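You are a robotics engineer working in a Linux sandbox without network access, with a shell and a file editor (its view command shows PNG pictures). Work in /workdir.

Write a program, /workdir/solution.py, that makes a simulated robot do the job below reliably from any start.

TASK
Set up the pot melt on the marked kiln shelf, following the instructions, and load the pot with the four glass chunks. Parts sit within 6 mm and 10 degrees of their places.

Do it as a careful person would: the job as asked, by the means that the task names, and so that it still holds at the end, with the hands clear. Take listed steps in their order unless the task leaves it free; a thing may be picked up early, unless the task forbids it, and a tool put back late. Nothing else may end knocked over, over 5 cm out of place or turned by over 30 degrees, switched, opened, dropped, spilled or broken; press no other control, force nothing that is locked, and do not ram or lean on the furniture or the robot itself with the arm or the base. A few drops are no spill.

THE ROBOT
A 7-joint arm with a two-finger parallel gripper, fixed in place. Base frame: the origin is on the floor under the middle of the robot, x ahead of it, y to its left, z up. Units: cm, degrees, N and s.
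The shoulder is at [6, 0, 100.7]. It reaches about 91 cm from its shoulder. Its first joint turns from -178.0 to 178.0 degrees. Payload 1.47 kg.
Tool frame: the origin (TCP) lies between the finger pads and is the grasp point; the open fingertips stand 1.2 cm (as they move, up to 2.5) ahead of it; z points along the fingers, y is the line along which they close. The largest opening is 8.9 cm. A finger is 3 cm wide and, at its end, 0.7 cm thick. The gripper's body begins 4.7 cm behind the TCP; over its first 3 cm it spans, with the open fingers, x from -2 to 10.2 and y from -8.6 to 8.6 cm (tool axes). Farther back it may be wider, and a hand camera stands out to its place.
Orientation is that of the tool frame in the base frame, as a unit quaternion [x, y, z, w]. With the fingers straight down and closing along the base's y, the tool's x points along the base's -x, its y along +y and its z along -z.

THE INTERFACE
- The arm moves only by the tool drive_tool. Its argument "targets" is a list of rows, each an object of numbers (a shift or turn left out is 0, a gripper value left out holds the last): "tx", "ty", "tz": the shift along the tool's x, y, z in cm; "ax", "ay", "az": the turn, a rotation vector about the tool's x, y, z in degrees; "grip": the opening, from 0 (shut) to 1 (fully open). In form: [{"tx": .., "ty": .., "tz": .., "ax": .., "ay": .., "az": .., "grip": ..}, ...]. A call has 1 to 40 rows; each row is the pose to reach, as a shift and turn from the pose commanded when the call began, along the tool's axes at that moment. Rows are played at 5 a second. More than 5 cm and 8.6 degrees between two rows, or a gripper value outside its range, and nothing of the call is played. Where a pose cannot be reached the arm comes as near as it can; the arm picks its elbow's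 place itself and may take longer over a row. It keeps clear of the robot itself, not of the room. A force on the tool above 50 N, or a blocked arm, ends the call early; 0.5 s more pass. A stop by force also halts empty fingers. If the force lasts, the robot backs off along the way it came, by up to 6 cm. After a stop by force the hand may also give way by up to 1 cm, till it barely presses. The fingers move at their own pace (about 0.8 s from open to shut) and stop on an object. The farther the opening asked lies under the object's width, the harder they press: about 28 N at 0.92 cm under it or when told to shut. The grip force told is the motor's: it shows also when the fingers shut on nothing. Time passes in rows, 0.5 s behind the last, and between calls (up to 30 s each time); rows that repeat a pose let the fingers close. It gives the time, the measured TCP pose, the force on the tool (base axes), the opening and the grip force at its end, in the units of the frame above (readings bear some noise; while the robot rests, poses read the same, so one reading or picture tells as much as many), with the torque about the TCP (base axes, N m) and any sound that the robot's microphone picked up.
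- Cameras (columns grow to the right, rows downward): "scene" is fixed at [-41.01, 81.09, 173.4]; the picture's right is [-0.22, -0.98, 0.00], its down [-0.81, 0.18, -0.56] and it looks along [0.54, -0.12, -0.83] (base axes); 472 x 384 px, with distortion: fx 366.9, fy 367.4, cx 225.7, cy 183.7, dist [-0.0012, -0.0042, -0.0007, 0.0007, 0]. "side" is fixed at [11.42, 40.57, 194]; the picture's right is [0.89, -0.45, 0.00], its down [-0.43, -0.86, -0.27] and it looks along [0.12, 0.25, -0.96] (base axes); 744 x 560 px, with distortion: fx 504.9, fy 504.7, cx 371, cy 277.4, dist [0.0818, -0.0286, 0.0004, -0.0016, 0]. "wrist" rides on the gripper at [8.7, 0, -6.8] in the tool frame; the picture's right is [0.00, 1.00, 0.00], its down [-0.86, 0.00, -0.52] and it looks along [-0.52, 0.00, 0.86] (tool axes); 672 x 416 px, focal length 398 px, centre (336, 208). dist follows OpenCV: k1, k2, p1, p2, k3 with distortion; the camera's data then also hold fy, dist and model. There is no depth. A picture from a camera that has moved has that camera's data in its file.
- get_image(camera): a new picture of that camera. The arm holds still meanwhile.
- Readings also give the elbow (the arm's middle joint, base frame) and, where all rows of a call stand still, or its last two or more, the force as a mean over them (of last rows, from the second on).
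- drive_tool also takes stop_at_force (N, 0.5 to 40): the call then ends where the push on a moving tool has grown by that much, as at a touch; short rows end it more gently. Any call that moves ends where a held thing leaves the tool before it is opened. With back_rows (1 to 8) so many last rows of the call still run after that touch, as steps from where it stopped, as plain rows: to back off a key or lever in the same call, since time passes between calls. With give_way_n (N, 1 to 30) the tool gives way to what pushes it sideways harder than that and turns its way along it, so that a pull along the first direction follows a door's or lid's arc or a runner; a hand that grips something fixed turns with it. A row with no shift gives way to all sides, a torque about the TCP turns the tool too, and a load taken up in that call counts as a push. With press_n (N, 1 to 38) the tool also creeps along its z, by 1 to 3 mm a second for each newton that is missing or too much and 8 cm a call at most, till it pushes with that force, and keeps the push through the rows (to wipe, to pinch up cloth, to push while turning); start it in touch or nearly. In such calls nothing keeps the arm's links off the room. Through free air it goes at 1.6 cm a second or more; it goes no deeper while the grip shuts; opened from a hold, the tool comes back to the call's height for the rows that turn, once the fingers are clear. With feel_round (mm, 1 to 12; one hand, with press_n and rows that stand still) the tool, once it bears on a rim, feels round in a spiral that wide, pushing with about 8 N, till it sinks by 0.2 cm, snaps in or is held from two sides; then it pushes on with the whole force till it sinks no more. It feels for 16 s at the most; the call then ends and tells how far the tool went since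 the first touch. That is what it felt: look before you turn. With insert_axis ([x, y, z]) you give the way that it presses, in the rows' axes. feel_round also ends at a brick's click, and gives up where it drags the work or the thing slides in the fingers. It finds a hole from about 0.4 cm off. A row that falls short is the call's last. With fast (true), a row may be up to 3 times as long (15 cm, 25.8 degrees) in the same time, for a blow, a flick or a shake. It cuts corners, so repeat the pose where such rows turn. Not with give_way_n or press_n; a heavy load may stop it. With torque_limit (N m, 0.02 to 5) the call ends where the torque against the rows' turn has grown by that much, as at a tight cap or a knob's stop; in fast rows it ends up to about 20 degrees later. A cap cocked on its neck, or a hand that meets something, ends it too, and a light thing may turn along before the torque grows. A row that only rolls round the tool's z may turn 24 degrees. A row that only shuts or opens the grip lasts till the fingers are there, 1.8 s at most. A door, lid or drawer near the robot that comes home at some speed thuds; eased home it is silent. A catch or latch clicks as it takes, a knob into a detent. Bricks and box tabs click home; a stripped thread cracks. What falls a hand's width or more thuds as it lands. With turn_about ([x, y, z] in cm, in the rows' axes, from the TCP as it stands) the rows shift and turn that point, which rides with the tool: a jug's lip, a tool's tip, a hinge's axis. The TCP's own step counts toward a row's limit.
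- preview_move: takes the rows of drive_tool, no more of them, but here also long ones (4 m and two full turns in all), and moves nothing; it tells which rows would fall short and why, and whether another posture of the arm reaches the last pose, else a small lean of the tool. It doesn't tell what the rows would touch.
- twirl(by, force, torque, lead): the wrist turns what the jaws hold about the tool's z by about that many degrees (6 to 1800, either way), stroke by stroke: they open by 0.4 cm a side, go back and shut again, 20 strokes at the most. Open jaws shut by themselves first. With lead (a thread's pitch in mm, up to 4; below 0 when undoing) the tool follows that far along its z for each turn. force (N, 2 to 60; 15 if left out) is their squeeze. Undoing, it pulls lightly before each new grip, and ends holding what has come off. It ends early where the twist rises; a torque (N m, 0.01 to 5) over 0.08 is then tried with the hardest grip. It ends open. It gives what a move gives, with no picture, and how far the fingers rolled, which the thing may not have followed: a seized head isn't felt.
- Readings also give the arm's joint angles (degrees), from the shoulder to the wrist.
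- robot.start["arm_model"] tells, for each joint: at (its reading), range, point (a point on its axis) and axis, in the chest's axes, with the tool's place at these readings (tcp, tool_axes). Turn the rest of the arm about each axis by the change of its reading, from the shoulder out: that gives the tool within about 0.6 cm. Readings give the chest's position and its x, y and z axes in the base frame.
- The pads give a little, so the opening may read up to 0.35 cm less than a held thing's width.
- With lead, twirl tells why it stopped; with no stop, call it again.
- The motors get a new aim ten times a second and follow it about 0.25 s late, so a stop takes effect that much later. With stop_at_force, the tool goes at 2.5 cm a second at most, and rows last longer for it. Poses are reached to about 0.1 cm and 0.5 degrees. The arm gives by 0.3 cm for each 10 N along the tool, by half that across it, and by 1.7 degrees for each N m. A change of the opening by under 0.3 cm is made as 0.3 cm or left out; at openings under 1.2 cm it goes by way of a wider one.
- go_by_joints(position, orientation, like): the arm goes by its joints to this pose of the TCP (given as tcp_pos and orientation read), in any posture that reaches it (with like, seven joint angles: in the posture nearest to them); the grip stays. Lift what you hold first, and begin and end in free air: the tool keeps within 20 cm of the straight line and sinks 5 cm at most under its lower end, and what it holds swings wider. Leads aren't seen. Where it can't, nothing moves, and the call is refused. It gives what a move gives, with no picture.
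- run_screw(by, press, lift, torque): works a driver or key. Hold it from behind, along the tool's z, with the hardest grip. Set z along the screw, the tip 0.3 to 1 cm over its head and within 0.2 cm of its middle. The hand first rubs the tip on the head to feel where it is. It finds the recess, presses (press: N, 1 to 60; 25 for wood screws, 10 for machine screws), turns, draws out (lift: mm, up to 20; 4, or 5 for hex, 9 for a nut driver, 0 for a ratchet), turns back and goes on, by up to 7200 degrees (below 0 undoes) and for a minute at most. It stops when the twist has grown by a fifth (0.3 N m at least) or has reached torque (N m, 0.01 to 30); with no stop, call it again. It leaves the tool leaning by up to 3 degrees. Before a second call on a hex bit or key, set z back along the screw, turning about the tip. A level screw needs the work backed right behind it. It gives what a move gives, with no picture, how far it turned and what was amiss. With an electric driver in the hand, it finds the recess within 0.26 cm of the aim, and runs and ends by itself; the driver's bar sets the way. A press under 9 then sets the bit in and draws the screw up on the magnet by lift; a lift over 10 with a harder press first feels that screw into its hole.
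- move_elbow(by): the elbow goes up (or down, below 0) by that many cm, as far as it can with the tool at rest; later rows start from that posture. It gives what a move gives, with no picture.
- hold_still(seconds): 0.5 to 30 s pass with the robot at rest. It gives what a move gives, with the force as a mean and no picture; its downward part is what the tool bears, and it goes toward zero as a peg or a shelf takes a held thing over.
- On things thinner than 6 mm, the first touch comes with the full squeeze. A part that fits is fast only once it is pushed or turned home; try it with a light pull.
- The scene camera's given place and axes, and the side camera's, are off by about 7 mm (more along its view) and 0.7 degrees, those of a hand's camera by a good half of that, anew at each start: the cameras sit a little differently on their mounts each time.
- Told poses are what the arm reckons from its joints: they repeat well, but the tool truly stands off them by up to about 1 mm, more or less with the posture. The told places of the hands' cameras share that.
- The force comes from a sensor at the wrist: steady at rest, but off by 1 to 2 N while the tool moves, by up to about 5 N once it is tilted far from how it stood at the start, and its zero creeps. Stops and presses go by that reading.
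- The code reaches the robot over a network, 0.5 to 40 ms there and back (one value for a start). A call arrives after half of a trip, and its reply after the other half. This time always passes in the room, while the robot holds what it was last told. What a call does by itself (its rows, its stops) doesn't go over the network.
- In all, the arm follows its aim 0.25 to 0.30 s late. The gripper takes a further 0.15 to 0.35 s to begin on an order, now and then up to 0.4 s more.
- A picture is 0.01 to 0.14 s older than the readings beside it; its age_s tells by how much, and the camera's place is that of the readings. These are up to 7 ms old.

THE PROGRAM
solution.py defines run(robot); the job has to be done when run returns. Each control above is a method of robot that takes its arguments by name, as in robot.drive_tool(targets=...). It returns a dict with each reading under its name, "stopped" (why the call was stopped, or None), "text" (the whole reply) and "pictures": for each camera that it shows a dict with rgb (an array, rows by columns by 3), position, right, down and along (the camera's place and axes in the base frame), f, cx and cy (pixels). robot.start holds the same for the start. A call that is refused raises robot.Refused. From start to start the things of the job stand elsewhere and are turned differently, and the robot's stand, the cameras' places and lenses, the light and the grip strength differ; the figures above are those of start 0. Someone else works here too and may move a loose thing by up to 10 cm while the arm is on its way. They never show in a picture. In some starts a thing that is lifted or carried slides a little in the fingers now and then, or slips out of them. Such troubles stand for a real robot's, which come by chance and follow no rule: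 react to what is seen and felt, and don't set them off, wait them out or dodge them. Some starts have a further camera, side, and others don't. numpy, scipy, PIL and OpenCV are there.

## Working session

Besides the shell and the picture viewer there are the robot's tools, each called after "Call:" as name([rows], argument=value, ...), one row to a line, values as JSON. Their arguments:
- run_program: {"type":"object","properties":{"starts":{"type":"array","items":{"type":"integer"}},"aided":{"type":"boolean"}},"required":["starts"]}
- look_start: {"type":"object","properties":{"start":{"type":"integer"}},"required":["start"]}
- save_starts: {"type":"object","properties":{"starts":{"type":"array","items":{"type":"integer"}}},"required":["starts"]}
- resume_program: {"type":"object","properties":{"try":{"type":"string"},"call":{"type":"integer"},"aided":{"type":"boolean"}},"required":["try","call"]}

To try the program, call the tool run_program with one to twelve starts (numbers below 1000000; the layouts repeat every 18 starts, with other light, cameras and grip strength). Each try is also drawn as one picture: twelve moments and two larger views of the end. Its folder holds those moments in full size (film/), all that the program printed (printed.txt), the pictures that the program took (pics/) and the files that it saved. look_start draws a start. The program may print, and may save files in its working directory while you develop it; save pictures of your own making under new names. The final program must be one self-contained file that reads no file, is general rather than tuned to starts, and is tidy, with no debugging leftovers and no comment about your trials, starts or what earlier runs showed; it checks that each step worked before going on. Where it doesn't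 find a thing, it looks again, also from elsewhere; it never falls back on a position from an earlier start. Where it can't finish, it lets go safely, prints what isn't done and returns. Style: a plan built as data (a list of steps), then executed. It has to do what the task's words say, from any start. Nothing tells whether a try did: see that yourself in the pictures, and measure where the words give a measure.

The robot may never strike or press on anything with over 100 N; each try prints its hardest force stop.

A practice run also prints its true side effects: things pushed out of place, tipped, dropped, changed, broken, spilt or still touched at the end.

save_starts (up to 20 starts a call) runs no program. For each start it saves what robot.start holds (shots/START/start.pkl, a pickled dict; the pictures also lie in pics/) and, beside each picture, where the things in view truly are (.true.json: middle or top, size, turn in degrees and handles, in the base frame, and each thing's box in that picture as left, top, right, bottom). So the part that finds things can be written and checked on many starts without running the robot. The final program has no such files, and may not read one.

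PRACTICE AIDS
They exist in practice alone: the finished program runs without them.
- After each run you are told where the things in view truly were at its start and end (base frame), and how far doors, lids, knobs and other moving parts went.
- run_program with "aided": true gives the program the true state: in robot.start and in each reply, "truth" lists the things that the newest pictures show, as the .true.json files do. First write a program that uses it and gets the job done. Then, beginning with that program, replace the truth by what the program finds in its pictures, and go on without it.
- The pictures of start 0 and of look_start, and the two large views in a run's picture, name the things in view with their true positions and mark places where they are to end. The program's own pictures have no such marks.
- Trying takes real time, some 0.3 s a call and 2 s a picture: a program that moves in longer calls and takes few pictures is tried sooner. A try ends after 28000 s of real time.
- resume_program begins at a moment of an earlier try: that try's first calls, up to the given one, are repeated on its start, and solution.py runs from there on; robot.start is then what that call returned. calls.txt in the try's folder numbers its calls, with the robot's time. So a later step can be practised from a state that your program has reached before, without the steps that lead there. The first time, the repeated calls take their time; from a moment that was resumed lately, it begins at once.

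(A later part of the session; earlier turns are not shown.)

```bash
cd /workdir && sed -n 1,420p /tmp/solution_v21.py
```

```text
"""Sets up a pot melt on the marked kiln shelf and loads the pot with four glass chunks.

Everything is found with the hand camera, by fitting the known shapes of the parts to the edges
in its pictures. Lengths are in cm, angles in degrees, and poses are 4 x 4 matrices.
"""
from collections import Counter
from dataclasses import dataclass, replace
from functools import lru_cache
from itertools import product

import cv2
import numpy as np
from numpy.linalg import inv, norm
from scipy.spatial import ConvexHull, KDTree
from scipy.spatial.transform import Rotation


# ---------------------------------------------------------------------------------------------
# Geometry
# ---------------------------------------------------------------------------------------------

UP = np.array([0.0, 0.0, 1.0])


def pose(at=(0, 0, 0), turn=(0, 0, 0)):
    """The pose with this origin and rotation vector."""
    result = np.eye(4)
    result[:3, :3] = cv2.Rodrigues(np.radians(np.array(turn, float)))[0]
    result[:3, 3] = at
    return result


def spin(angle):
    return pose(turn=(0, 0, angle))


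def shifted(frame, by):
    return pose(by) @ frame


def apply(frame, points):
    return np.asarray(points, float) @ frame[:3, :3].T + frame[:3, 3]


def turn_of(frame):
    return Rotation.from_matrix(frame[:3, :3]).as_rotvec(degrees=True)


def bearing(vector):
    return np.degrees(np.arctan2(vector[..., 1], vector[..., 0]))


def heading(angle):
    return np.array([np.cos(np.radians(angle)), np.sin(np.radians(angle)), 0.0])


def angle_between(a, b):
    return np.degrees(np.arccos(np.clip(np.dot(a, b) / (norm(a) * norm(b)), -1, 1)))


def tilt_of(frame):
    return angle_between(frame[:3, 2], UP)


def gap(a, b):
    """The distance and the angle between two poses."""
    return norm(a[:3, 3] - b[:3, 3]), norm(turn_of(inv(a) @ b))


def wrap(angle, period=360.0):
    return (angle + period / 2) % period - period / 2


def box(x, y, z):
    return np.array(list(product(x, y, z)), float)


def segment(a, b, count):
    """Samples of a straight edge, each a point and a direction."""
    a, b = np.array(a, float), np.array(b, float)
    points = np.linspace(a, b, count + 2)[1:-1]
    return np.c_[points, np.tile((b - a) / norm(b - a), (count, 1))]


def rectangle(x, y, z, counts):
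    corners = [(x[0], y[0], z), (x[1], y[0], z), (x[1], y[1], z), (x[0], y[1], z)]
    return np.vstack([segment(corners[i - 1], corners[i], counts[(i + 1) % 2]) for i in range(4)])


def circle(radius, z, count):
    a = np.arange(count) * 2 * np.pi / count
    return np.c_[radius * np.cos(a), radius * np.sin(a), np.full(count, z),
                 -np.sin(a), np.cos(a), np.zeros(count)]


def staves(section, count=24):
    """A round wall with this section of (radius, z) points, as convex pieces."""
    step = 360 / count
    return [np.array([r * heading(step * (i + side)) + z * UP
                      for r, z in section for side in (-0.6, 0.6)]) for i in range(count)]


class Shape:
    """A body made of convex solids, with samples of its edges and of its inside."""

    def __init__(self, solids, edges=np.zeros((0, 6)), inside=np.zeros((0, 3)), drawn=False, middle=None):
        self.solids, self.corners = solids, np.vstack(solids)
        self.edges, self.inside, self.drawn = edges, inside, drawn
        self.cloud = np.vstack([self.corners, edges[:, :3], inside])
        self.size = np.ptp(self.corners, axis=0)
        self.middle = self.corners.min(0) + self.size / 2 if middle is None else np.array(middle)
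        self.radius = norm(self.corners - self.middle, axis=1).max()
        faces = [np.unique(ConvexHull(s).equations.round(4), axis=0) for s in solids]
        most = max(map(len, faces))
        self.planes = np.array([np.pad(f, ((0, most - len(f)), (0, 0)), "edge") for f in faces])

    def resting(self, turn, on=(0, 0, 0)):
        """The pose, turned so, with the middle over that point and the lowest corner at its height."""
        lowest = apply(turn, self.corners)[:, 2].min()
        return shifted(turn, on - apply(turn, self.middle) * (1, 1, 0) - lowest * UP)

    def _heights(self, points):
        return np.tensordot(points, self.planes[..., :3], (-1, -1)) + self.planes[..., 3]

    def distance(self, points):
        """How far the points lie outside, at least; negative for those within."""
        return self._heights(points).max(-1).min(-1)

    def hides(self, eye, points):
        """Which points the body hides from the eye; those on its surface that face the eye are seen."""
        a, b = self._heights(eye) + 0.04, self._heights(points) + 0.04
        crossing = a / np.where(np.abs(a - b) < 1e-9, 1e-9, a - b)
        enters = np.where(a - b > -1e-9, crossing, 0).max(-1)
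        leaves = np.where(a - b > -1e-9, 1, crossing).min(-1)
        return (np.maximum(enters, 0) < np.minimum(leaves, 1)).any(-1)


# ---------------------------------------------------------------------------------------------
# The parts. Each frame has its origin in the middle of the foot; notch and bar run along x.
# ---------------------------------------------------------------------------------------------

SHELF_TOP, NOTCH_FLOOR, BAR_SIDE = 1.4, 4.2, 1.2
POT_FOOT, POT_FLOOR = 0.6, 1.2  # the pot's narrow foot goes down between the bars
POST_X, POST_Y = 7.2, 2.9
SIDES = (-1, 1)

SLAB = [box((-9.5, 9.5), (-9.5, 9.5), (0, SHELF_TOP))]
SHELF = Shape(SLAB, rectangle((-9.47, 9.47), (-9.47, 9.47), SHELF_TOP - 0.05, (36, 36)),
              box(np.linspace(-9, 9, 13), np.linspace(-9, 9, 13), (SHELF_TOP,)))
CIRCLE = Shape(SLAB, circle(5.36, SHELF_TOP, 36), drawn=True)
MARKS = Shape(SLAB, np.vstack([circle(5.36, SHELF_TOP, 48)] + [
    rectangle(i * POST_X + np.array([-1.413, 1.413]), j * POST_Y + np.array([-1.413, 1.413]),
              SHELF_TOP, (5, 5)) for i, j in product(SIDES, SIDES)]), drawn=True)

RING = Shape(staves([(5.0, 0), (5.2, 0), (5.0, 2.2), (5.2, 2.2)]),
             np.vstack([circle(r, z, 48) for r in (4.99, 5.19) for z in (0, 2.19)]),
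             np.vstack([circle(5.1, z, 24)[:, :3] for z in (0.7, 1.4)]))

POST = Shape([box((-1.28, 1.28), (-1.28, 1.28), (0, 4.17))]
             + [box((-1.28, 1.28), (0.71 * s, 1.28 * s), (3, 4.88)) for s in SIDES],
             np.vstack([rectangle((-1.28, 1.28), (0.71 * s, 1.28 * s), 4.88, (8, 2)) for s in SIDES]
                       + [rectangle((-1.28, 1.28), (-0.71, 0.71), 4.17, (6, 4)),
                          rectangle((-1.28, 1.28), (-1.28, 1.28), 0, (6, 6))]
                       + [segment((1.28 * i, 1.28 * j, 0), (1.28 * i, 1.28 * j, 4.88), 9)
                          for i, j in product(SIDES, SIDES)]),
             box((-0.9, 0, 0.9), (-0.9, 0.9), (0.5, 1.8, 3.1, 4.4)))

NOTCH = Shape(POST.solids, np.vstack(  # a faint seam runs round the post at the notch's floor
    [rectangle((-1.28, 1.28), (-1.28, 1.28), 4.17, (20, 20)), rectangle((-1.28, 1.28), (-0.71, 0.71), 4.88, (6, 0))]
    + [segment((1.28 * i, 0.71 * j, 4.17), (1.28 * i, 0.71 * j, 4.88), 4) for i, j in product(SIDES, SIDES)]))

BAR = Shape([box((-9, 9), (-0.59, 0.59), (0.01, 1.19))],
            np.vstack([rectangle((-8.98, 8.98), (-0.585, 0.585), z, (30, 5)) for z in (0.02, 1.17)]),
            box(np.linspace(-8.6, 8.6, 24), (0,), (0.6,)))

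BAR_ENDS, PAST_BAR_ENDS = (Shape(BAR.solids, np.vstack(edges)) for edges in (
    [rectangle((7.9 * s, 8.98 * s), (-0.585, 0.585), z, (3, 6))[6:] for s in SIDES for z in (0.02, 1.17)],
    [segment((9.3 * s, y, z), (10.5 * s, y, z), 5) for s in SIDES for y in (-0.585, 0.585) for z in (0.02, 1.17)]))

POT = Shape(staves([(3.62, POT_FOOT), (4.2, POT_FOOT), (4.55, 5.6), (5.0, 5.6)])
            + [np.vstack([circle(r, z, 8)[:, :3] for z in (bottom, POT_FLOOR)])
               for r, bottom in ((4.0, POT_FOOT), (2.1, 0))],
            np.vstack([circle(5.0, 5.6, 64), circle(4.55, 5.6, 32), circle(4.19, 0.68, 48),
                       circle(3.73, POT_FLOOR, 32), circle(0.67, POT_FLOOR, 12)]),
            np.vstack([circle(3.51 + 0.186 * z, z, 24)[:, :3] for z in (2.2, 3.2, 4.4)]))

SQUARE = np.array([(1.0, 1, 0), (-1, 1, 0), (-1, -1, 0), (1, -1, 0)])


def chunk_corners(shoulders, top):
    """A glass chunk has a square foot, a wider shoulder with corners at these heights, and a skewed top."""
    return np.array([0.95 * SQUARE, 1.1 * SQUARE + np.outer(shoulders, UP), top])


def chunk_shape(tiers):
    edges = [segment(tier[i - 1], tier[i], 5) for tier in tiers for i in range(4)]
    edges += [segment(low[i], high[i], 2) for low, high in zip(tiers, tiers[1:]) for i in range(4)]
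    return Shape([np.vstack(tiers)], np.vstack(edges), box((-0.7, 0, 0.7), (-0.7, 0, 0.7), (0.5, 1.2)))


def chunk_outlines(shoulders, top):
    """Such a chunk on each face that it can rest on, in each quarter turn."""
    foot, shoulder, top = tiers = chunk_corners(shoulders, top)
    faces = [(foot, 0), (top[::-1], 0)] + [((top[i - 1], top[i], shoulder[i], shoulder[i - 1]), i) for i in range(4)]
    outlines = []
    for (face, side), angle in product(faces, range(0, 360, 90)):
        z = np.cross(face[2] - face[0], face[3] - face[1])
        y = np.cross(z, heading(90 * side + 90))
        axes = np.array([np.cross(y, z), y, z])
        turned = apply(spin(angle), tiers @ (axes.T / norm(axes, axis=1)))
        low, high = turned.min((0, 1)), turned.max((0, 1))
        outlines.append(chunk_shape(turned - (low + high) / 2 + (high - low) / 2 * UP))
    return tuple(outlines)


# All chunks are handled as this one block; their own outlines serve to recognise them.
CHUNK = chunk_shape(chunk_corners([0.95] * 4, 0.73 * SQUARE + 1.9 * UP))
YELLOW, GREEN, BLUE, WHITE = (chunk_outlines(*corners) for corners in (
    ((1.1, 0.86, 0.85, 1.3), [(0.58, 0.89, 1.88), (-0.65, 0.95, 1.86), (-0.58, -0.72, 1.95), (0.82, -0.9, 1.89)]),
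    ((0.83, 0.89, 1.0, 1.04), [(0.63, 0.73, 1.95), (-0.67, 0.92, 2.07), (-0.82, -0.53, 1.96), (0.87, -0.53, 1.89)]),
    ((0.85, 0.94, 0.85, 1.2), [(0.67, 0.77, 1.94), (-0.55, 0.7, 1.82), (-0.68, -0.75, 1.7), (0.68, -0.77, 2.03)]),
    ((0.63, 1.0, 1.1, 0.77), [(0.65, 0.7, 1.76), (-0.85, 0.87, 1.75), (-0.56, -0.67, 1.92), (0.73, -0.95, 1.87)])))

CHUNK_BULK = Shape([box((-1.1, 1.1), (-1.1, 1.1), (0, 2.0))],
                   np.vstack([rectangle((-1.1, 1.1), (-1.1, 1.1), z, (3, 3)) for z in (0, 1, 2)]))

SOCKET_BOXES = [((-1.75, 1.75), (-1.95, 0.25), (9.1, 12.9)), ((-4.2, 4.2), (0.3, 1.1), (6.8, 15.2)),
                ((-4.95, 4.95), (1.2, 8.0), (0, 15.9))]
SOCKET = Shape([box(*b) for b in SOCKET_BOXES],
               np.vstack([rectangle(x, y, level, (12, 4)) for x, y, z in SOCKET_BOXES for level in z]
                         + [segment((side, y[0], z[0]), (side, y[0], z[1]), 8)
                            for x, y, z in SOCKET_BOXES for side in x]),
               box((-1.1, 0, 1.1), (-1.4, -0.6), (10, 11, 12)), middle=(0, -1, 11))


@dataclass(frozen=True)
class Kind:
    """A sort of part. Its colour is told by logarithms of ratios, against those of the bench."""
    name: str
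    shape: Shape
    count: int
    period: float     # it looks alike again after this turn; 0 where it is round
    width: float      # between the jaws
    redness: tuple                # range of log(red / green)
    yellowness: tuple = (-9, 9)   # range of log(green / blue)
    sallowness: tuple = (-9, 9)   # range of yellowness less redness, which shadows don't change
    darkness: float = 0.0         # if given, its brightness is at most this share of its surroundings'
    showing: float = 0.7          # the share of it that shows this colour for sure
    glare: int = 0                # if given, highlights up to so many pixels wide count as its colour
    outlines: tuple = ()          # the shapes that it may show, where its own shape is only a rough one


KINDS = {kind.name: kind for kind in (
    Kind("pot", POT, 1, 0, 0.8, (0.42, 1.4), sallowness=(-0.9, 0.0)),
    Kind("ring", RING, 1, 0, 0.5, (-0.15, 0.3), sallowness=(-0.2, 0.1), darkness=0.75),
    Kind("post", POST, 4, 180, 2.6, (-0.02, 0.32), sallowness=(0.09, 0.35)),
    Kind("bar", BAR, 2, 180, 1.2, (-0.05, 0.2), sallowness=(0.035, 0.135)),
    Kind("yellow chunk", CHUNK, 1, 90, 2.2, (0.0, 0.45), (0.6, 9), (0.45, 9), showing=0.4, glare=21, outlines=YELLOW),
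    Kind("green chunk", CHUNK, 1, 90, 2.2, (-9, -0.08), (0.33, 9), showing=0.4, glare=21, outlines=GREEN),
    Kind("blue chunk", CHUNK, 1, 90, 2.2, (-9, 0.2), (-9, -0.2), showing=0.4, glare=21, outlines=BLUE),
    Kind("white chunk", CHUNK, 1, 90, 2.2, (-0.08, 0.2), sallowness=(0.02, 0.125), showing=0.6, outlines=WHITE),
)}
TINGED = {KINDS["white chunk"]: replace(KINDS["white chunk"], redness=(-0.06, 0.33), sallowness=(-0.12, 0.13))}
KILN_SOCKET = Kind("socket", SOCKET, 1, 360, 0, (-0.3, 0.3), sallowness=(-0.3, 0.3), darkness=0.45)


@dataclass(eq=False)
class Part:
    kind: Kind
    pose: np.ndarray
    score: float = 0.0
    sightings: int = 0
    step: object = None  # the step of the plan in which it was put in its place

    @property
    def middle(self):
        return apply(self.pose, self.kind.shape.middle)

    @property
    def body(self):
        return self.kind.shape, self.pose

    @property
    def heights(self):
        return apply(self.pose, self.kind.shape.corners)[:, 2]


# ---------------------------------------------------------------------------------------------
# The hand, in the tool frame
# ---------------------------------------------------------------------------------------------

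FULL_OPENING = 8.9
CAMERA = pose((8.65, 0, -6.735), (0, -31.15, 0)) @ spin(90)


def fingertip(opening):
    """How far the fingertips stand ahead of the TCP."""
    return np.sqrt(5.8 ** 2 - (opening / 2 - 0.8) ** 2) - 3.27


@lru_cache(maxsize=64)
def _hand(opening):
    tip, inner = fingertip(opening), opening / 2
    seen_tip = np.sqrt(5.517 ** 2 - (inner - 0.908) ** 2) - 3.241
    solids = [box((-2.7, 2.7), (-5.2, 5.2), (-14, -4.7)), box((-4, 4), (-4.5, 4.5), (-30, -11)),
              box((-6, -2), (-1.9, 1.9), (-13, -8)), box((2, 9), (-0.7, 0.7), (-13, -8)),
              apply(CAMERA, box((-1.4, 1.4), (-1.4, 1.4), (-2.8, -0.3)))]
    edges, skin = [], []
    for s in SIDES:
        pad, back, step = s * inner, s * (inner + 0.69), s * (inner + 1.4)
        solids += [box((-1.6, 1.6), (pad, back), (tip - 3.8, tip)),
                   box((-1.0, 1.0), (pad, step + 0.15 * s), (tip - 3.8, tip - 1.05)),
                   np.vstack([box((-1.6, 1.6), (pad, step), (tip - 3.4,)),
                              box((-1.6, 1.6), (pad, s * (inner + 2.6)), (tip - 5.3,)),
                              box((-0.8, 0.8), (pad, s * (5.4 + 0.77 * inner)), (-7, -3.3 - 0.4 * inner))])]
        edges += [segment((1.594, s * (inner + 0.25), seen_tip), (1.594, back, seen_tip), 5),
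                  segment((1.594, back, seen_tip), (1.594, back, seen_tip - 1), 6),
                  segment((0.778, step, seen_tip - 0.9), (0.778, step, seen_tip - 2.3), 8),
                  segment((1.3, pad + 0.015 * s, seen_tip + 0.13), (-1.3, pad + 0.015 * s, seen_tip + 0.13), 8),
                  segment((-1.466, pad + 0.015 * s, seen_tip - 0.3), (-1.466, pad + 0.015 * s, seen_tip - 2), 6)]
        skin += [segment((x * wide, s * (inner + low), tip - start), (x * wide, s * (inner + high), tip - end), 5)
                 for x in SIDES for wide, low, start, high, end in
                 ((1.6, 0.69, 0, 0.69, 3.4), (1.0, 1.55, 1.05, 1.55, 3.8), (1.6, 1.4, 3.4, 2.6, 5.3))]
    return Shape(solids, np.vstack(edges)), Shape(solids[5:], np.vstack(skin))


def hand(opening):
    """The whole hand; its edges are the outline of the fingers as the hand camera sees it."""
    return _hand(round(float(opening), 2))[0]


def fingers(opening):
    return _hand(round(float(opening), 2))[1]


# ---------------------------------------------------------------------------------------------
# Pictures
# ---------------------------------------------------------------------------------------------

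def sample(image, pixels):
    flat = np.asarray(pixels, np.float32).reshape(len(pixels), -1, 2)
    values = [cv2.remap(image, flat[i:i + 30000], None, cv2.INTER_LINEAR, borderMode=cv2.BORDER_CONSTANT)
              for i in range(0, len(flat), 30000)]
    return np.concatenate(values).reshape(np.shape(pixels)[:-1] + image.shape[2:])


def blur(image, sigma):
    return cv2.GaussianBlur(image, (0, 0), sigma)


def closed(image, width):
    return cv2.morphologyEx(image, cv2.MORPH_CLOSE, np.ones((width, width), np.uint8))


def within(values, bounds, soft):
    return np.clip(np.minimum(values - bounds[0], bounds[1] - values) / soft + 0.5, 0, 1)


class Optics:
    """What is learnt about the hand camera: how it sits, and what colour it gives the bench."""

    def __init__(self):
        self.mount = np.eye(4)
        self.bench_colour = np.zeros(2, np.float32)


class View:
    """One picture of the hand camera."""

    def __init__(self, picture, opening, optics):
        self.optics, self.opening = optics, opening
        self.focal, self.centre = picture["f"], np.array([picture["cx"], picture["cy"]]) - 0.5
        axes = np.c_[picture["right"], picture["down"], picture["along"]]
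        self.told = pose(picture["position"], Rotation.from_matrix(axes).as_rotvec(degrees=True))
        self.tool = self.told @ inv(CAMERA)
        rgb = np.asarray(picture["rgb"], np.float32)[..., :3]
        self.size = np.array(rgb.shape[1::-1])
        red, green, blue = cv2.split(blur(rgb, 0.7))
        self.signal = np.dstack([(red + green + blue) / 3, 1.5 * (red - green), 1.5 * (green - blue)])
        self.colour = -np.diff(np.log(blur(rgb, 1.4) + 10), axis=2)
        self._fields, self._tints = {}, {}

    @property
    def camera(self):
        return self.told @ self.optics.mount

    def pixels(self, seen):
        """Where points that are given in the camera's frame lie in the picture."""
        return seen[..., :2] / np.maximum(seen[..., 2:], 0.5) * self.focal + self.centre

    def project(self, points):
        return self.pixels(apply(inv(self.camera), points))

    def on_level(self, pixels, z):
        """The points at height z that these pixels show."""
        camera = self.camera
        rays = np.c_[(pixels - self.centre) / self.focal, np.ones(len(pixels))] @ camera[:3, :3].T
        return camera[:3, 3] + rays * ((z - camera[2, 3]) / np.minimum(rays[:, 2:], -1e-3))

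    def scale(self, point):
        """Pixels to a cm at that point."""
        return self.focal / norm(point - self.camera[:3, 3])

    def framed(self, pixels):
        return ((pixels > 4) & (pixels < self.size - 5)).all(-1)

    def shows(self, points, bodies=()):
        """Which points lie in the picture, hidden neither by the fingers nor by those bodies."""
        shown, eye = self.framed(self.project(points)), self.camera[:3, 3]
        rays = (points - eye) / norm(points - eye, axis=1, keepdims=True)
        for shape, frame in [(fingers(self.opening), self.tool), *bodies]:
            middle = apply(frame, shape.middle) - eye
            near = shown & (middle @ middle - (rays @ middle) ** 2 < shape.radius ** 2)
            if near.any():
                local = inv(frame)
                shown[near] = ~shape.hides(apply(local, eye), apply(local, points[near]))
        return shown

    def edges_of(self, shape, frame, bodies=()):
        """The shape's edge samples that are in sight, but for those seen nearly end on."""
```

Call:
run_program(starts=[109,110,111,112,113,114])

```text
start 109: the program ran to its end; ended at 640 s after 370 calls; force stops 0; side effects: none; picture: runs/025_start109/film.png
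truly, at the start (base frame, cm): marked kiln shelf middle [55.7, 33.5, 69.2], turned -41.0 degrees; steel ring middle [32.2, 37.0, 69.6], turned 26.0 degrees; notched kiln post middle [32.1, 55.7, 71.0], turned -11.0 degrees; notched kiln post middle [38.6, 48.1, 71.0], turned -22.0 degrees; notched kiln post middle [27.8, 47.1, 71.0], turned -64.0 degrees; notched kiln post middle [23.1, 43.2, 71.0], turned -50.0 degrees; ceramic bar middle [47.7, 18.2, 69.1], turned -63.0 degrees; ceramic bar middle [67.6, 26.5, 69.1], turned 39.0 degrees; clay melt pot middle [78.0, 14.0, 71.3], turned -77.0 degrees; blue glass chunk middle [72.2, 4.9, 69.5], turned -31.0 degrees; white glass chunk middle [64.6, 0.3, 69.4], turned -12.0 degrees; green glass chunk middle [65.7, 15.9, 69.5], turned -15.0 degrees; yellow glass chunk middle [60.3, 11.7, 69.5], turned -133.0 degrees
truly, at the end (base frame, cm): marked kiln shelf middle [55.7, 33.5, 69.2], turned -41.0 degrees; steel ring middle [55.7, 33.4, 71.0], turned 16.0 degrees; notched kiln post middle [59.2, 26.5, 72.4], turned -41.0 degrees; notched kiln post middle [52.2, 40.2, 72.4], turned -41.0 degrees; notched kiln post middle [63.0, 30.8, 72.4], turned -41.0 degrees; notched kiln post middle [48.3, 35.9, 72.4], turned -41.0 degrees; ceramic bar middle [57.5, 35.5, 74.7], turned -41.0 degrees; ceramic bar middle [53.8, 31.1, 74.7], turned -41.0 degrees; clay melt pot middle [55.5, 33.2, 77.5], turned -106.0 degrees; blue glass chunk middle [58.2, 32.7, 76.9], turned 162.0 degrees; white glass chunk middle [56.1, 34.7, 76.8], turned 49.0 degrees; green glass chunk middle [55.8, 31.4, 76.9], turned 55.0 degrees; yellow glass chunk middle [53.8, 33.3, 76.9], turned -42.0 degrees; glass kiln plug middle [53.0, 52.7, 79.5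], turned -45.0 degrees; leaflet middle [83.2, 49.8, 81.8], turned -43.0 degrees; glass rod middle [63.1, 75.6, 86.8], turned -45.0 degrees
truly, parts that move: program dial turns from 0 (shut) to 240 (open) degrees: 0 at the start, 0 to 0 on the way, 0 at the end; kiln power switch turns from 0 (shut) to 24 (open) degrees: 0 at the start, 0 to 0 on the way, 0 at the end
Putting a bar in the far notches: a move was stopped: stopped in row 6: the held thing left the tool; the commanded pose is now the measured one.
The pot melt is set up and loaded.

start 110: the program ran to its end; ended at 610 s after 369 calls; force stops 0; side effects: none; picture: runs/025_start110/film.png
truly, at the start (base frame, cm): marked kiln shelf middle [46.6, 48.2, 69.2], turned -60.0 degrees; steel ring middle [9.2, 77.3, 69.6], turned 39.0 degrees; notched kiln post middle [34.7, 59.3, 71.0], turned -76.0 degrees; notched kiln post middle [17.7, 56.5, 71.0], turned -19.0 degrees; notched kiln post middle [27.4, 63.2, 71.0], turned -59.0 degrees; notched kiln post middle [26.1, 56.9, 71.0], turned -54.0 degrees; ceramic bar middle [61.8, 38.9, 69.1], turned 49.0 degrees; ceramic bar middle [63.1, 33.4, 69.1], turned 51.0 degrees; clay melt pot middle [70.1, 20.2, 71.3], turned 51.0 degrees; blue glass chunk middle [51.0, 23.8, 69.5], turned -69.0 degrees; white glass chunk middle [61.0, 15.8, 69.4], turned -64.0 degrees; green glass chunk middle [66.4, 29.3, 69.5], turned -25.0 degrees; yellow glass chunk middle [43.4, 29.6, 69.5], turned -16.0 degrees
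truly, at the end (base frame, cm): marked kiln shelf middle [46.6, 48.2, 69.2], turned -60.0 degrees; steel ring middle [46.8, 48.0, 71.0], turned 24.0 degrees; notched kiln post middle [47.7, 40.4, 72.4], turned -60.0 degrees; notched kiln post middle [45.7, 55.8, 72.4], turned -60.0 degrees; notched kiln post middle [40.6, 52.9, 72.4], turned -60.0 degrees; notched kiln post middle [52.9, 43.3, 72.4], turned -60.0 degrees; ceramic bar middle [49.3, 49.6, 74.7], turned 120.0 degrees; ceramic bar middle [44.2, 46.7, 74.7], turned 120.0 degrees; clay melt pot middle [46.8, 48.1, 77.5], turned 66.0 degrees; blue glass chunk middle [49.1, 48.1, 76.9], turned -59.0 degrees; white glass chunk middle [47.1, 49.6, 76.8], turned 31.0 degrees; green glass chunk middle [46.8, 46.7, 76.9], turned 27.0 degrees; yellow glass chunk middle [45.1, 48.5, 76.9], turned 30.0 degrees; glass kiln plug middle [45.9, 66.8, 79.5], turned -45.0 degrees; leaflet middle [79.0, 58.1, 81.8], turned -54.0 degrees; glass rod middle [56.1, 89.7, 86.8], turned -45.0 degrees
truly, parts that move: program dial turns from 0 (shut) to 240 (open) degrees: 0 at the start, 0 to 0 on the way, 0 at the end; kiln power switch turns from 0 (shut) to 24 (open) degrees: 0 at the start, 0 to 0 on the way, 0 at the end
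Putting the ring on the circle: there is no room to put the ring down.
The pot melt is set up and loaded.

start 111: the program ran to its end; ended at 576 s after 341 calls; force stops 0; side effects: none; picture: runs/025_start111/film.png
truly, at the start (base frame, cm): marked kiln shelf middle [52.4, 50.1, 69.2], turned -42.0 degrees; steel ring middle [31.0, 55.3, 69.6], turned 15.0 degrees; notched kiln post middle [22.3, 61.9, 71.0], turned -20.0 degrees; notched kiln post middle [15.4, 70.3, 71.0], turned -63.0 degrees; notched kiln post middle [31.9, 72.3, 71.0], turned -57.0 degrees; notched kiln post middle [34.7, 67.4, 71.0], turned -33.0 degrees; ceramic bar middle [60.2, 38.5, 69.1], turned -138.0 degrees; ceramic bar middle [60.4, 32.5, 69.1], turned 52.0 degrees; clay melt pot middle [76.2, 32.2, 71.3], turned -45.0 degrees; blue glass chunk middle [62.5, 24.2, 69.5], turned -74.0 degrees; white glass chunk middle [67.1, 20.6, 69.4], turned -63.0 degrees; green glass chunk middle [65.8, 27.6, 69.5], turned -73.0 degrees; yellow glass chunk middle [72.6, 22.4, 69.5], turned 120.0 degrees; glass kiln plug middle [49.4, 70.4, 79.5], turned -45.0 degrees
truly, at the end (base frame, cm): marked kiln shelf middle [52.4, 50.1, 69.2], turned -42.0 degrees; steel ring middle [52.5, 50.1, 71.0], turned -27.0 degrees; notched kiln post middle [49.1, 57.1, 72.4], turned -42.0 degrees; notched kiln post middle [59.8, 47.4, 72.4], turned -42.0 degrees; notched kiln post middle [45.2, 52.8, 72.4], turned 138.0 degrees; notched kiln post middle [56.0, 43.1, 72.4], turned -42.0 degrees; ceramic bar middle [50.6, 47.9, 74.7], turned 138.0 degrees; ceramic bar middle [54.5, 52.2, 74.7], turned -42.0 degrees; clay melt pot middle [52.6, 50.1, 77.5], turned -88.0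 degrees; blue glass chunk middle [54.4, 49.8, 76.9], turned -141.0 degrees; white glass chunk middle [52.8, 52.4, 76.8], turned -137.0 degrees; green glass chunk middle [52.9, 47.9, 76.9], turned -54.0 degrees; yellow glass chunk middle [51.1, 50.1, 76.9], turned 136.0 degrees; glass kiln plug middle [49.4, 70.4, 79.5], turned -45.0 degrees; leaflet middle [78.8, 59.0, 81.8], turned -44.0 degrees; glass rod middle [59.6, 93.2, 86.8], turned -45.0 degrees
truly, parts that move: program dial turns from 0 (shut) to 240 (open) degrees: 0 at the start, 0 to 0 on the way, 0 at the end; kiln power switch turns from 0 (shut) to 24 (open) degrees: 0 at the start, 0 to 0 on the way, 0 at the end; kiln stop button slides from 0 (shut) to 3 (open) mm: -0 at the start, -0 to -0 on the way, -0 at the end
The pot melt is set up and loaded.

start 112: the program ran to its end; ended at 577 s after 340 calls; force stops 0; side effects: none; picture: runs/025_start112/film.png
truly, at the start (base frame, cm): marked kiln shelf middle [38.4, 23.1, 69.2], turned -128.0 degrees; steel ring middle [26.1, 37.3, 69.6], turned 48.0 degrees; notched kiln post middle [12.4, 40.4, 71.0], turned -45.0 degrees; notched kiln post middle [8.0, 48.5, 71.0], turned -40.0 degrees; notched kiln post middle [21.3, 52.6, 71.0], turned -38.0 degrees; notched kiln post middle [29.8, 52.2, 71.0], turned -81.0 degrees; ceramic bar middle [55.1, 18.3, 69.1], turned 39.0 degrees; ceramic bar middle [59.6, 14.3, 69.1], turned 49.0 degrees; clay melt pot middle [68.6, 8.2, 71.3], turned -37.0 degrees; blue glass chunk middle [50.2, 0.1, 69.5], turned -41.0 degrees; white glass chunk middle [51.6, 5.3, 69.4], turned -28.0 degrees; green glass chunk middle [57.3, 5.8, 69.5], turned -41.0 degrees; yellow glass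 chunk middle [43.8, 7.8, 69.5], turned -34.0 degrees
truly, at the end (base frame, cm): marked kiln shelf middle [38.5, 23.1, 69.2], turned -128.0 degrees; steel ring middle [38.5, 23.1, 71.0], turned 39.0 degrees; notched kiln post middle [45.3, 27.1, 72.4], turned -128.0 degrees; notched kiln post middle [36.3, 15.7, 72.4], turned -128.0 degrees; notched kiln post middle [40.8, 30.6, 72.4], turned -128.0 degrees; notched kiln post middle [31.8, 19.4, 72.4], turned -128.0 degrees; ceramic bar middle [40.8, 21.3, 74.7], turned 52.0 degrees; ceramic bar middle [36.2, 24.9, 74.7], turned 52.0 degrees; clay melt pot middle [38.5, 23.1, 77.5], turned -60.0 degrees; blue glass chunk middle [38.4, 21.5, 76.9], turned -42.0 degrees; white glass chunk middle [40.1, 23.0, 76.8], turned -134.0 degrees; green glass chunk middle [36.7, 23.0, 76.9], turned -134.0 degrees; yellow glass chunk middle [38.4, 24.8, 76.9], turned 53.0 degrees; glass kiln plug middle [42.4, 49.1, 79.5], turned -45.0 degrees; leaflet middle [73.5, 43.6, 81.8], turned -38.0 degrees
truly, parts that move: program dial turns from 0 (shut) to 240 (open) degrees: 0 at the start, 0 to 0 on the way, 0 at the end; kiln power switch turns from 0 (shut) to 24 (open) degrees: 0 at the start, 0 to 0 on the way, 0 at the end; kiln stop button slides from 0 (shut) to 3 (open) mm: -0 at the start, -0 to -0 on the way, -0 at the end
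The pot melt is set up and loaded.

start 113: the program ran to its end; ended at 602 s after 340 calls; force stops 0; side effects: none; picture: runs/025_start113/film.png
truly, at the start (base frame, cm): marked kiln shelf middle [50.3, 46.4, 69.2], turned -46.0 degrees; steel ring middle [29.1, 53.9, 69.6], turned 176.0 degrees; notched kiln post middle [15.8, 57.2, 71.0], turned -29.0 degrees; notched kiln post middle [12.9, 70.0, 71.0], turned -46.0 degrees; notched kiln post middle [25.6, 65.5, 71.0], turned -41.0 degrees; notched kiln post middle [23.6, 70.7, 71.0], turned -48.0 degrees; ceramic bar middle [57.6, 34.9, 69.1], turned 40.0 degrees; ceramic bar middle [61.9, 32.9, 69.1], turned 45.0 degrees; clay melt pot middle [70.2, 29.1, 71.3], turned -115.0 degrees; blue glass chunk middle [56.5, 18.2, 69.5], turned -92.0 degrees; white glass chunk middle [64.9, 16.8, 69.4], turned -39.0 degrees; green glass chunk middle [53.8, 22.6, 69.5], turned -51.0 degrees; yellow glass chunk middle [46.8, 28.1, 69.5], turned 15.0 degrees
truly, at the end (base frame, cm): marked kiln shelf middle [50.3, 46.4, 69.2], turned -46.0 degrees; steel ring middle [50.3, 46.5, 71.0], turned 130.0 degrees; notched kiln post middle [47.5, 53.6, 72.4], turned -46.0 degrees; notched kiln post middle [53.2, 39.3, 72.4], turned -46.0 degrees; notched kiln post middle [57.4, 43.2, 72.4], turned 134.0 degrees; notched kiln post middle [43.3, 49.6, 72.4], turned 134.0 degrees; ceramic bar middle [48.2, 44.4, 74.7], turned 134.0 degrees; ceramic bar middle [52.4, 48.5, 74.7], turned 134.0 degrees; clay melt pot middle [50.4, 46.4, 77.5], turned -130.0 degrees; blue glass chunk middle [52.5, 46.6, 76.9], turned -40.0 degrees; white glass chunk middle [50.2, 48.2, 76.8], turned -51.0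 degrees; green glass chunk middle [50.0, 44.5, 76.9], turned -150.0 degrees; yellow glass chunk middle [48.5, 46.6, 76.9], turned 133.0 degrees; glass kiln plug middle [45.9, 66.8, 79.5], turned -45.0 degrees; leaflet middle [77.4, 65.0, 81.8], turned -39.0 degrees; glass rod middle [56.1, 89.7, 86.8], turned -45.0 degrees
truly, parts that move: program dial turns from 0 (shut) to 240 (open) degrees: 0 at the start, 0 to 0 on the way, 0 at the end; kiln power switch turns from 0 (shut) to 24 (open) degrees: 0 at the start, 0 to 0 on the way, 0 at the end; kiln stop button slides from 0 (shut) to 3 (open) mm: -0 at the start, -0 to -0 on the way, -0 at the end
The pot melt is set up and loaded.

start 114: the program ran to its end; ended at 626 s after 358 calls; force stops 0; side effects: none; picture: runs/025_start114/film.png
truly, at the start (base frame, cm): marked kiln shelf middle [38.1, 37.4, 69.2], turned 141.0 degrees; steel ring middle [25.5, 50.7, 69.6], turned -51.0 degrees; notched kiln post middle [10.5, 49.9, 71.0], turned -75.0 degrees; notched kiln post middle [14.0, 67.3, 71.0], turned -72.0 degrees; notched kiln post middle [15.0, 54.7, 71.0], turned -15.0 degrees; notched kiln post middle [7.0, 55.4, 71.0], turned -68.0 degrees; ceramic bar middle [49.8, 30.9, 69.1], turned 46.0 degrees; ceramic bar middle [54.6, 29.1, 69.1], turned 37.0 degrees; clay melt pot middle [62.9, 22.4, 71.3], turned -127.0 degrees; blue glass chunk middle [57.2, 12.1, 69.5], turned -45.0 degrees; white glass chunk middle [46.7, 14.5, 69.4], turned -53.0 degrees; green glass chunk middle [52.9, 16.4, 69.5], turned -5.0 degrees; yellow glass chunk middle [41.0, 19.7, 69.5], turned -41.0 degrees; leaflet middle [69.4, 46.2, 81.8], turned -44.0 degrees; glass kiln plug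 middle [38.8, 59.8, 79.5], turned -45.0 degrees
truly, at the end (base frame, cm): marked kiln shelf middle [38.1, 37.4, 69.2], turned 141.0 degrees; steel ring middle [38.1, 37.4, 71.0], turned -105.0 degrees; notched kiln post middle [45.6, 35.1, 72.4], turned 141.0 degrees; notched kiln post middle [41.9, 30.7, 72.4], turned -39.0 degrees; notched kiln post middle [34.3, 44.2, 72.4], turned -39.0 degrees; notched kiln post middle [30.6, 39.7, 72.4], turned -39.0 degrees; ceramic bar middle [36.3, 35.2, 74.7], turned 141.0 degrees; ceramic bar middle [40.0, 39.7, 74.7], turned -39.0 degrees; clay melt pot middle [38.1, 37.4, 77.5], turned -137.0 degrees; blue glass chunk middle [40.2, 38.1, 76.9], turned -28.0 degrees; white glass chunk middle [37.7, 39.3, 76.8], turned -40.0 degrees; green glass chunk middle [38.5, 35.7, 76.9], turned -45.0 degrees; yellow glass chunk middle [36.4, 37.1, 76.9], turned 45.0 degrees; glass kiln plug middle [38.8, 59.8, 79.5], turned -45.0 degrees; leaflet middle [69.4, 46.2, 81.8], turned -44.0 degrees; glass rod middle [49.0, 82.6, 86.8], turned -45.0 degrees
truly, parts that move: program dial turns from 0 (shut) to 240 (open) degrees: 0 at the start, 0 to 0 on the way, 0 at the end; kiln power switch turns from 0 (shut) to 24 (open) degrees: 0 at the start, 0 to 0 on the way, 0 at the end
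Putting a post on the near left square: the post was not where it had been.
The pot melt is set up and loaded.
```

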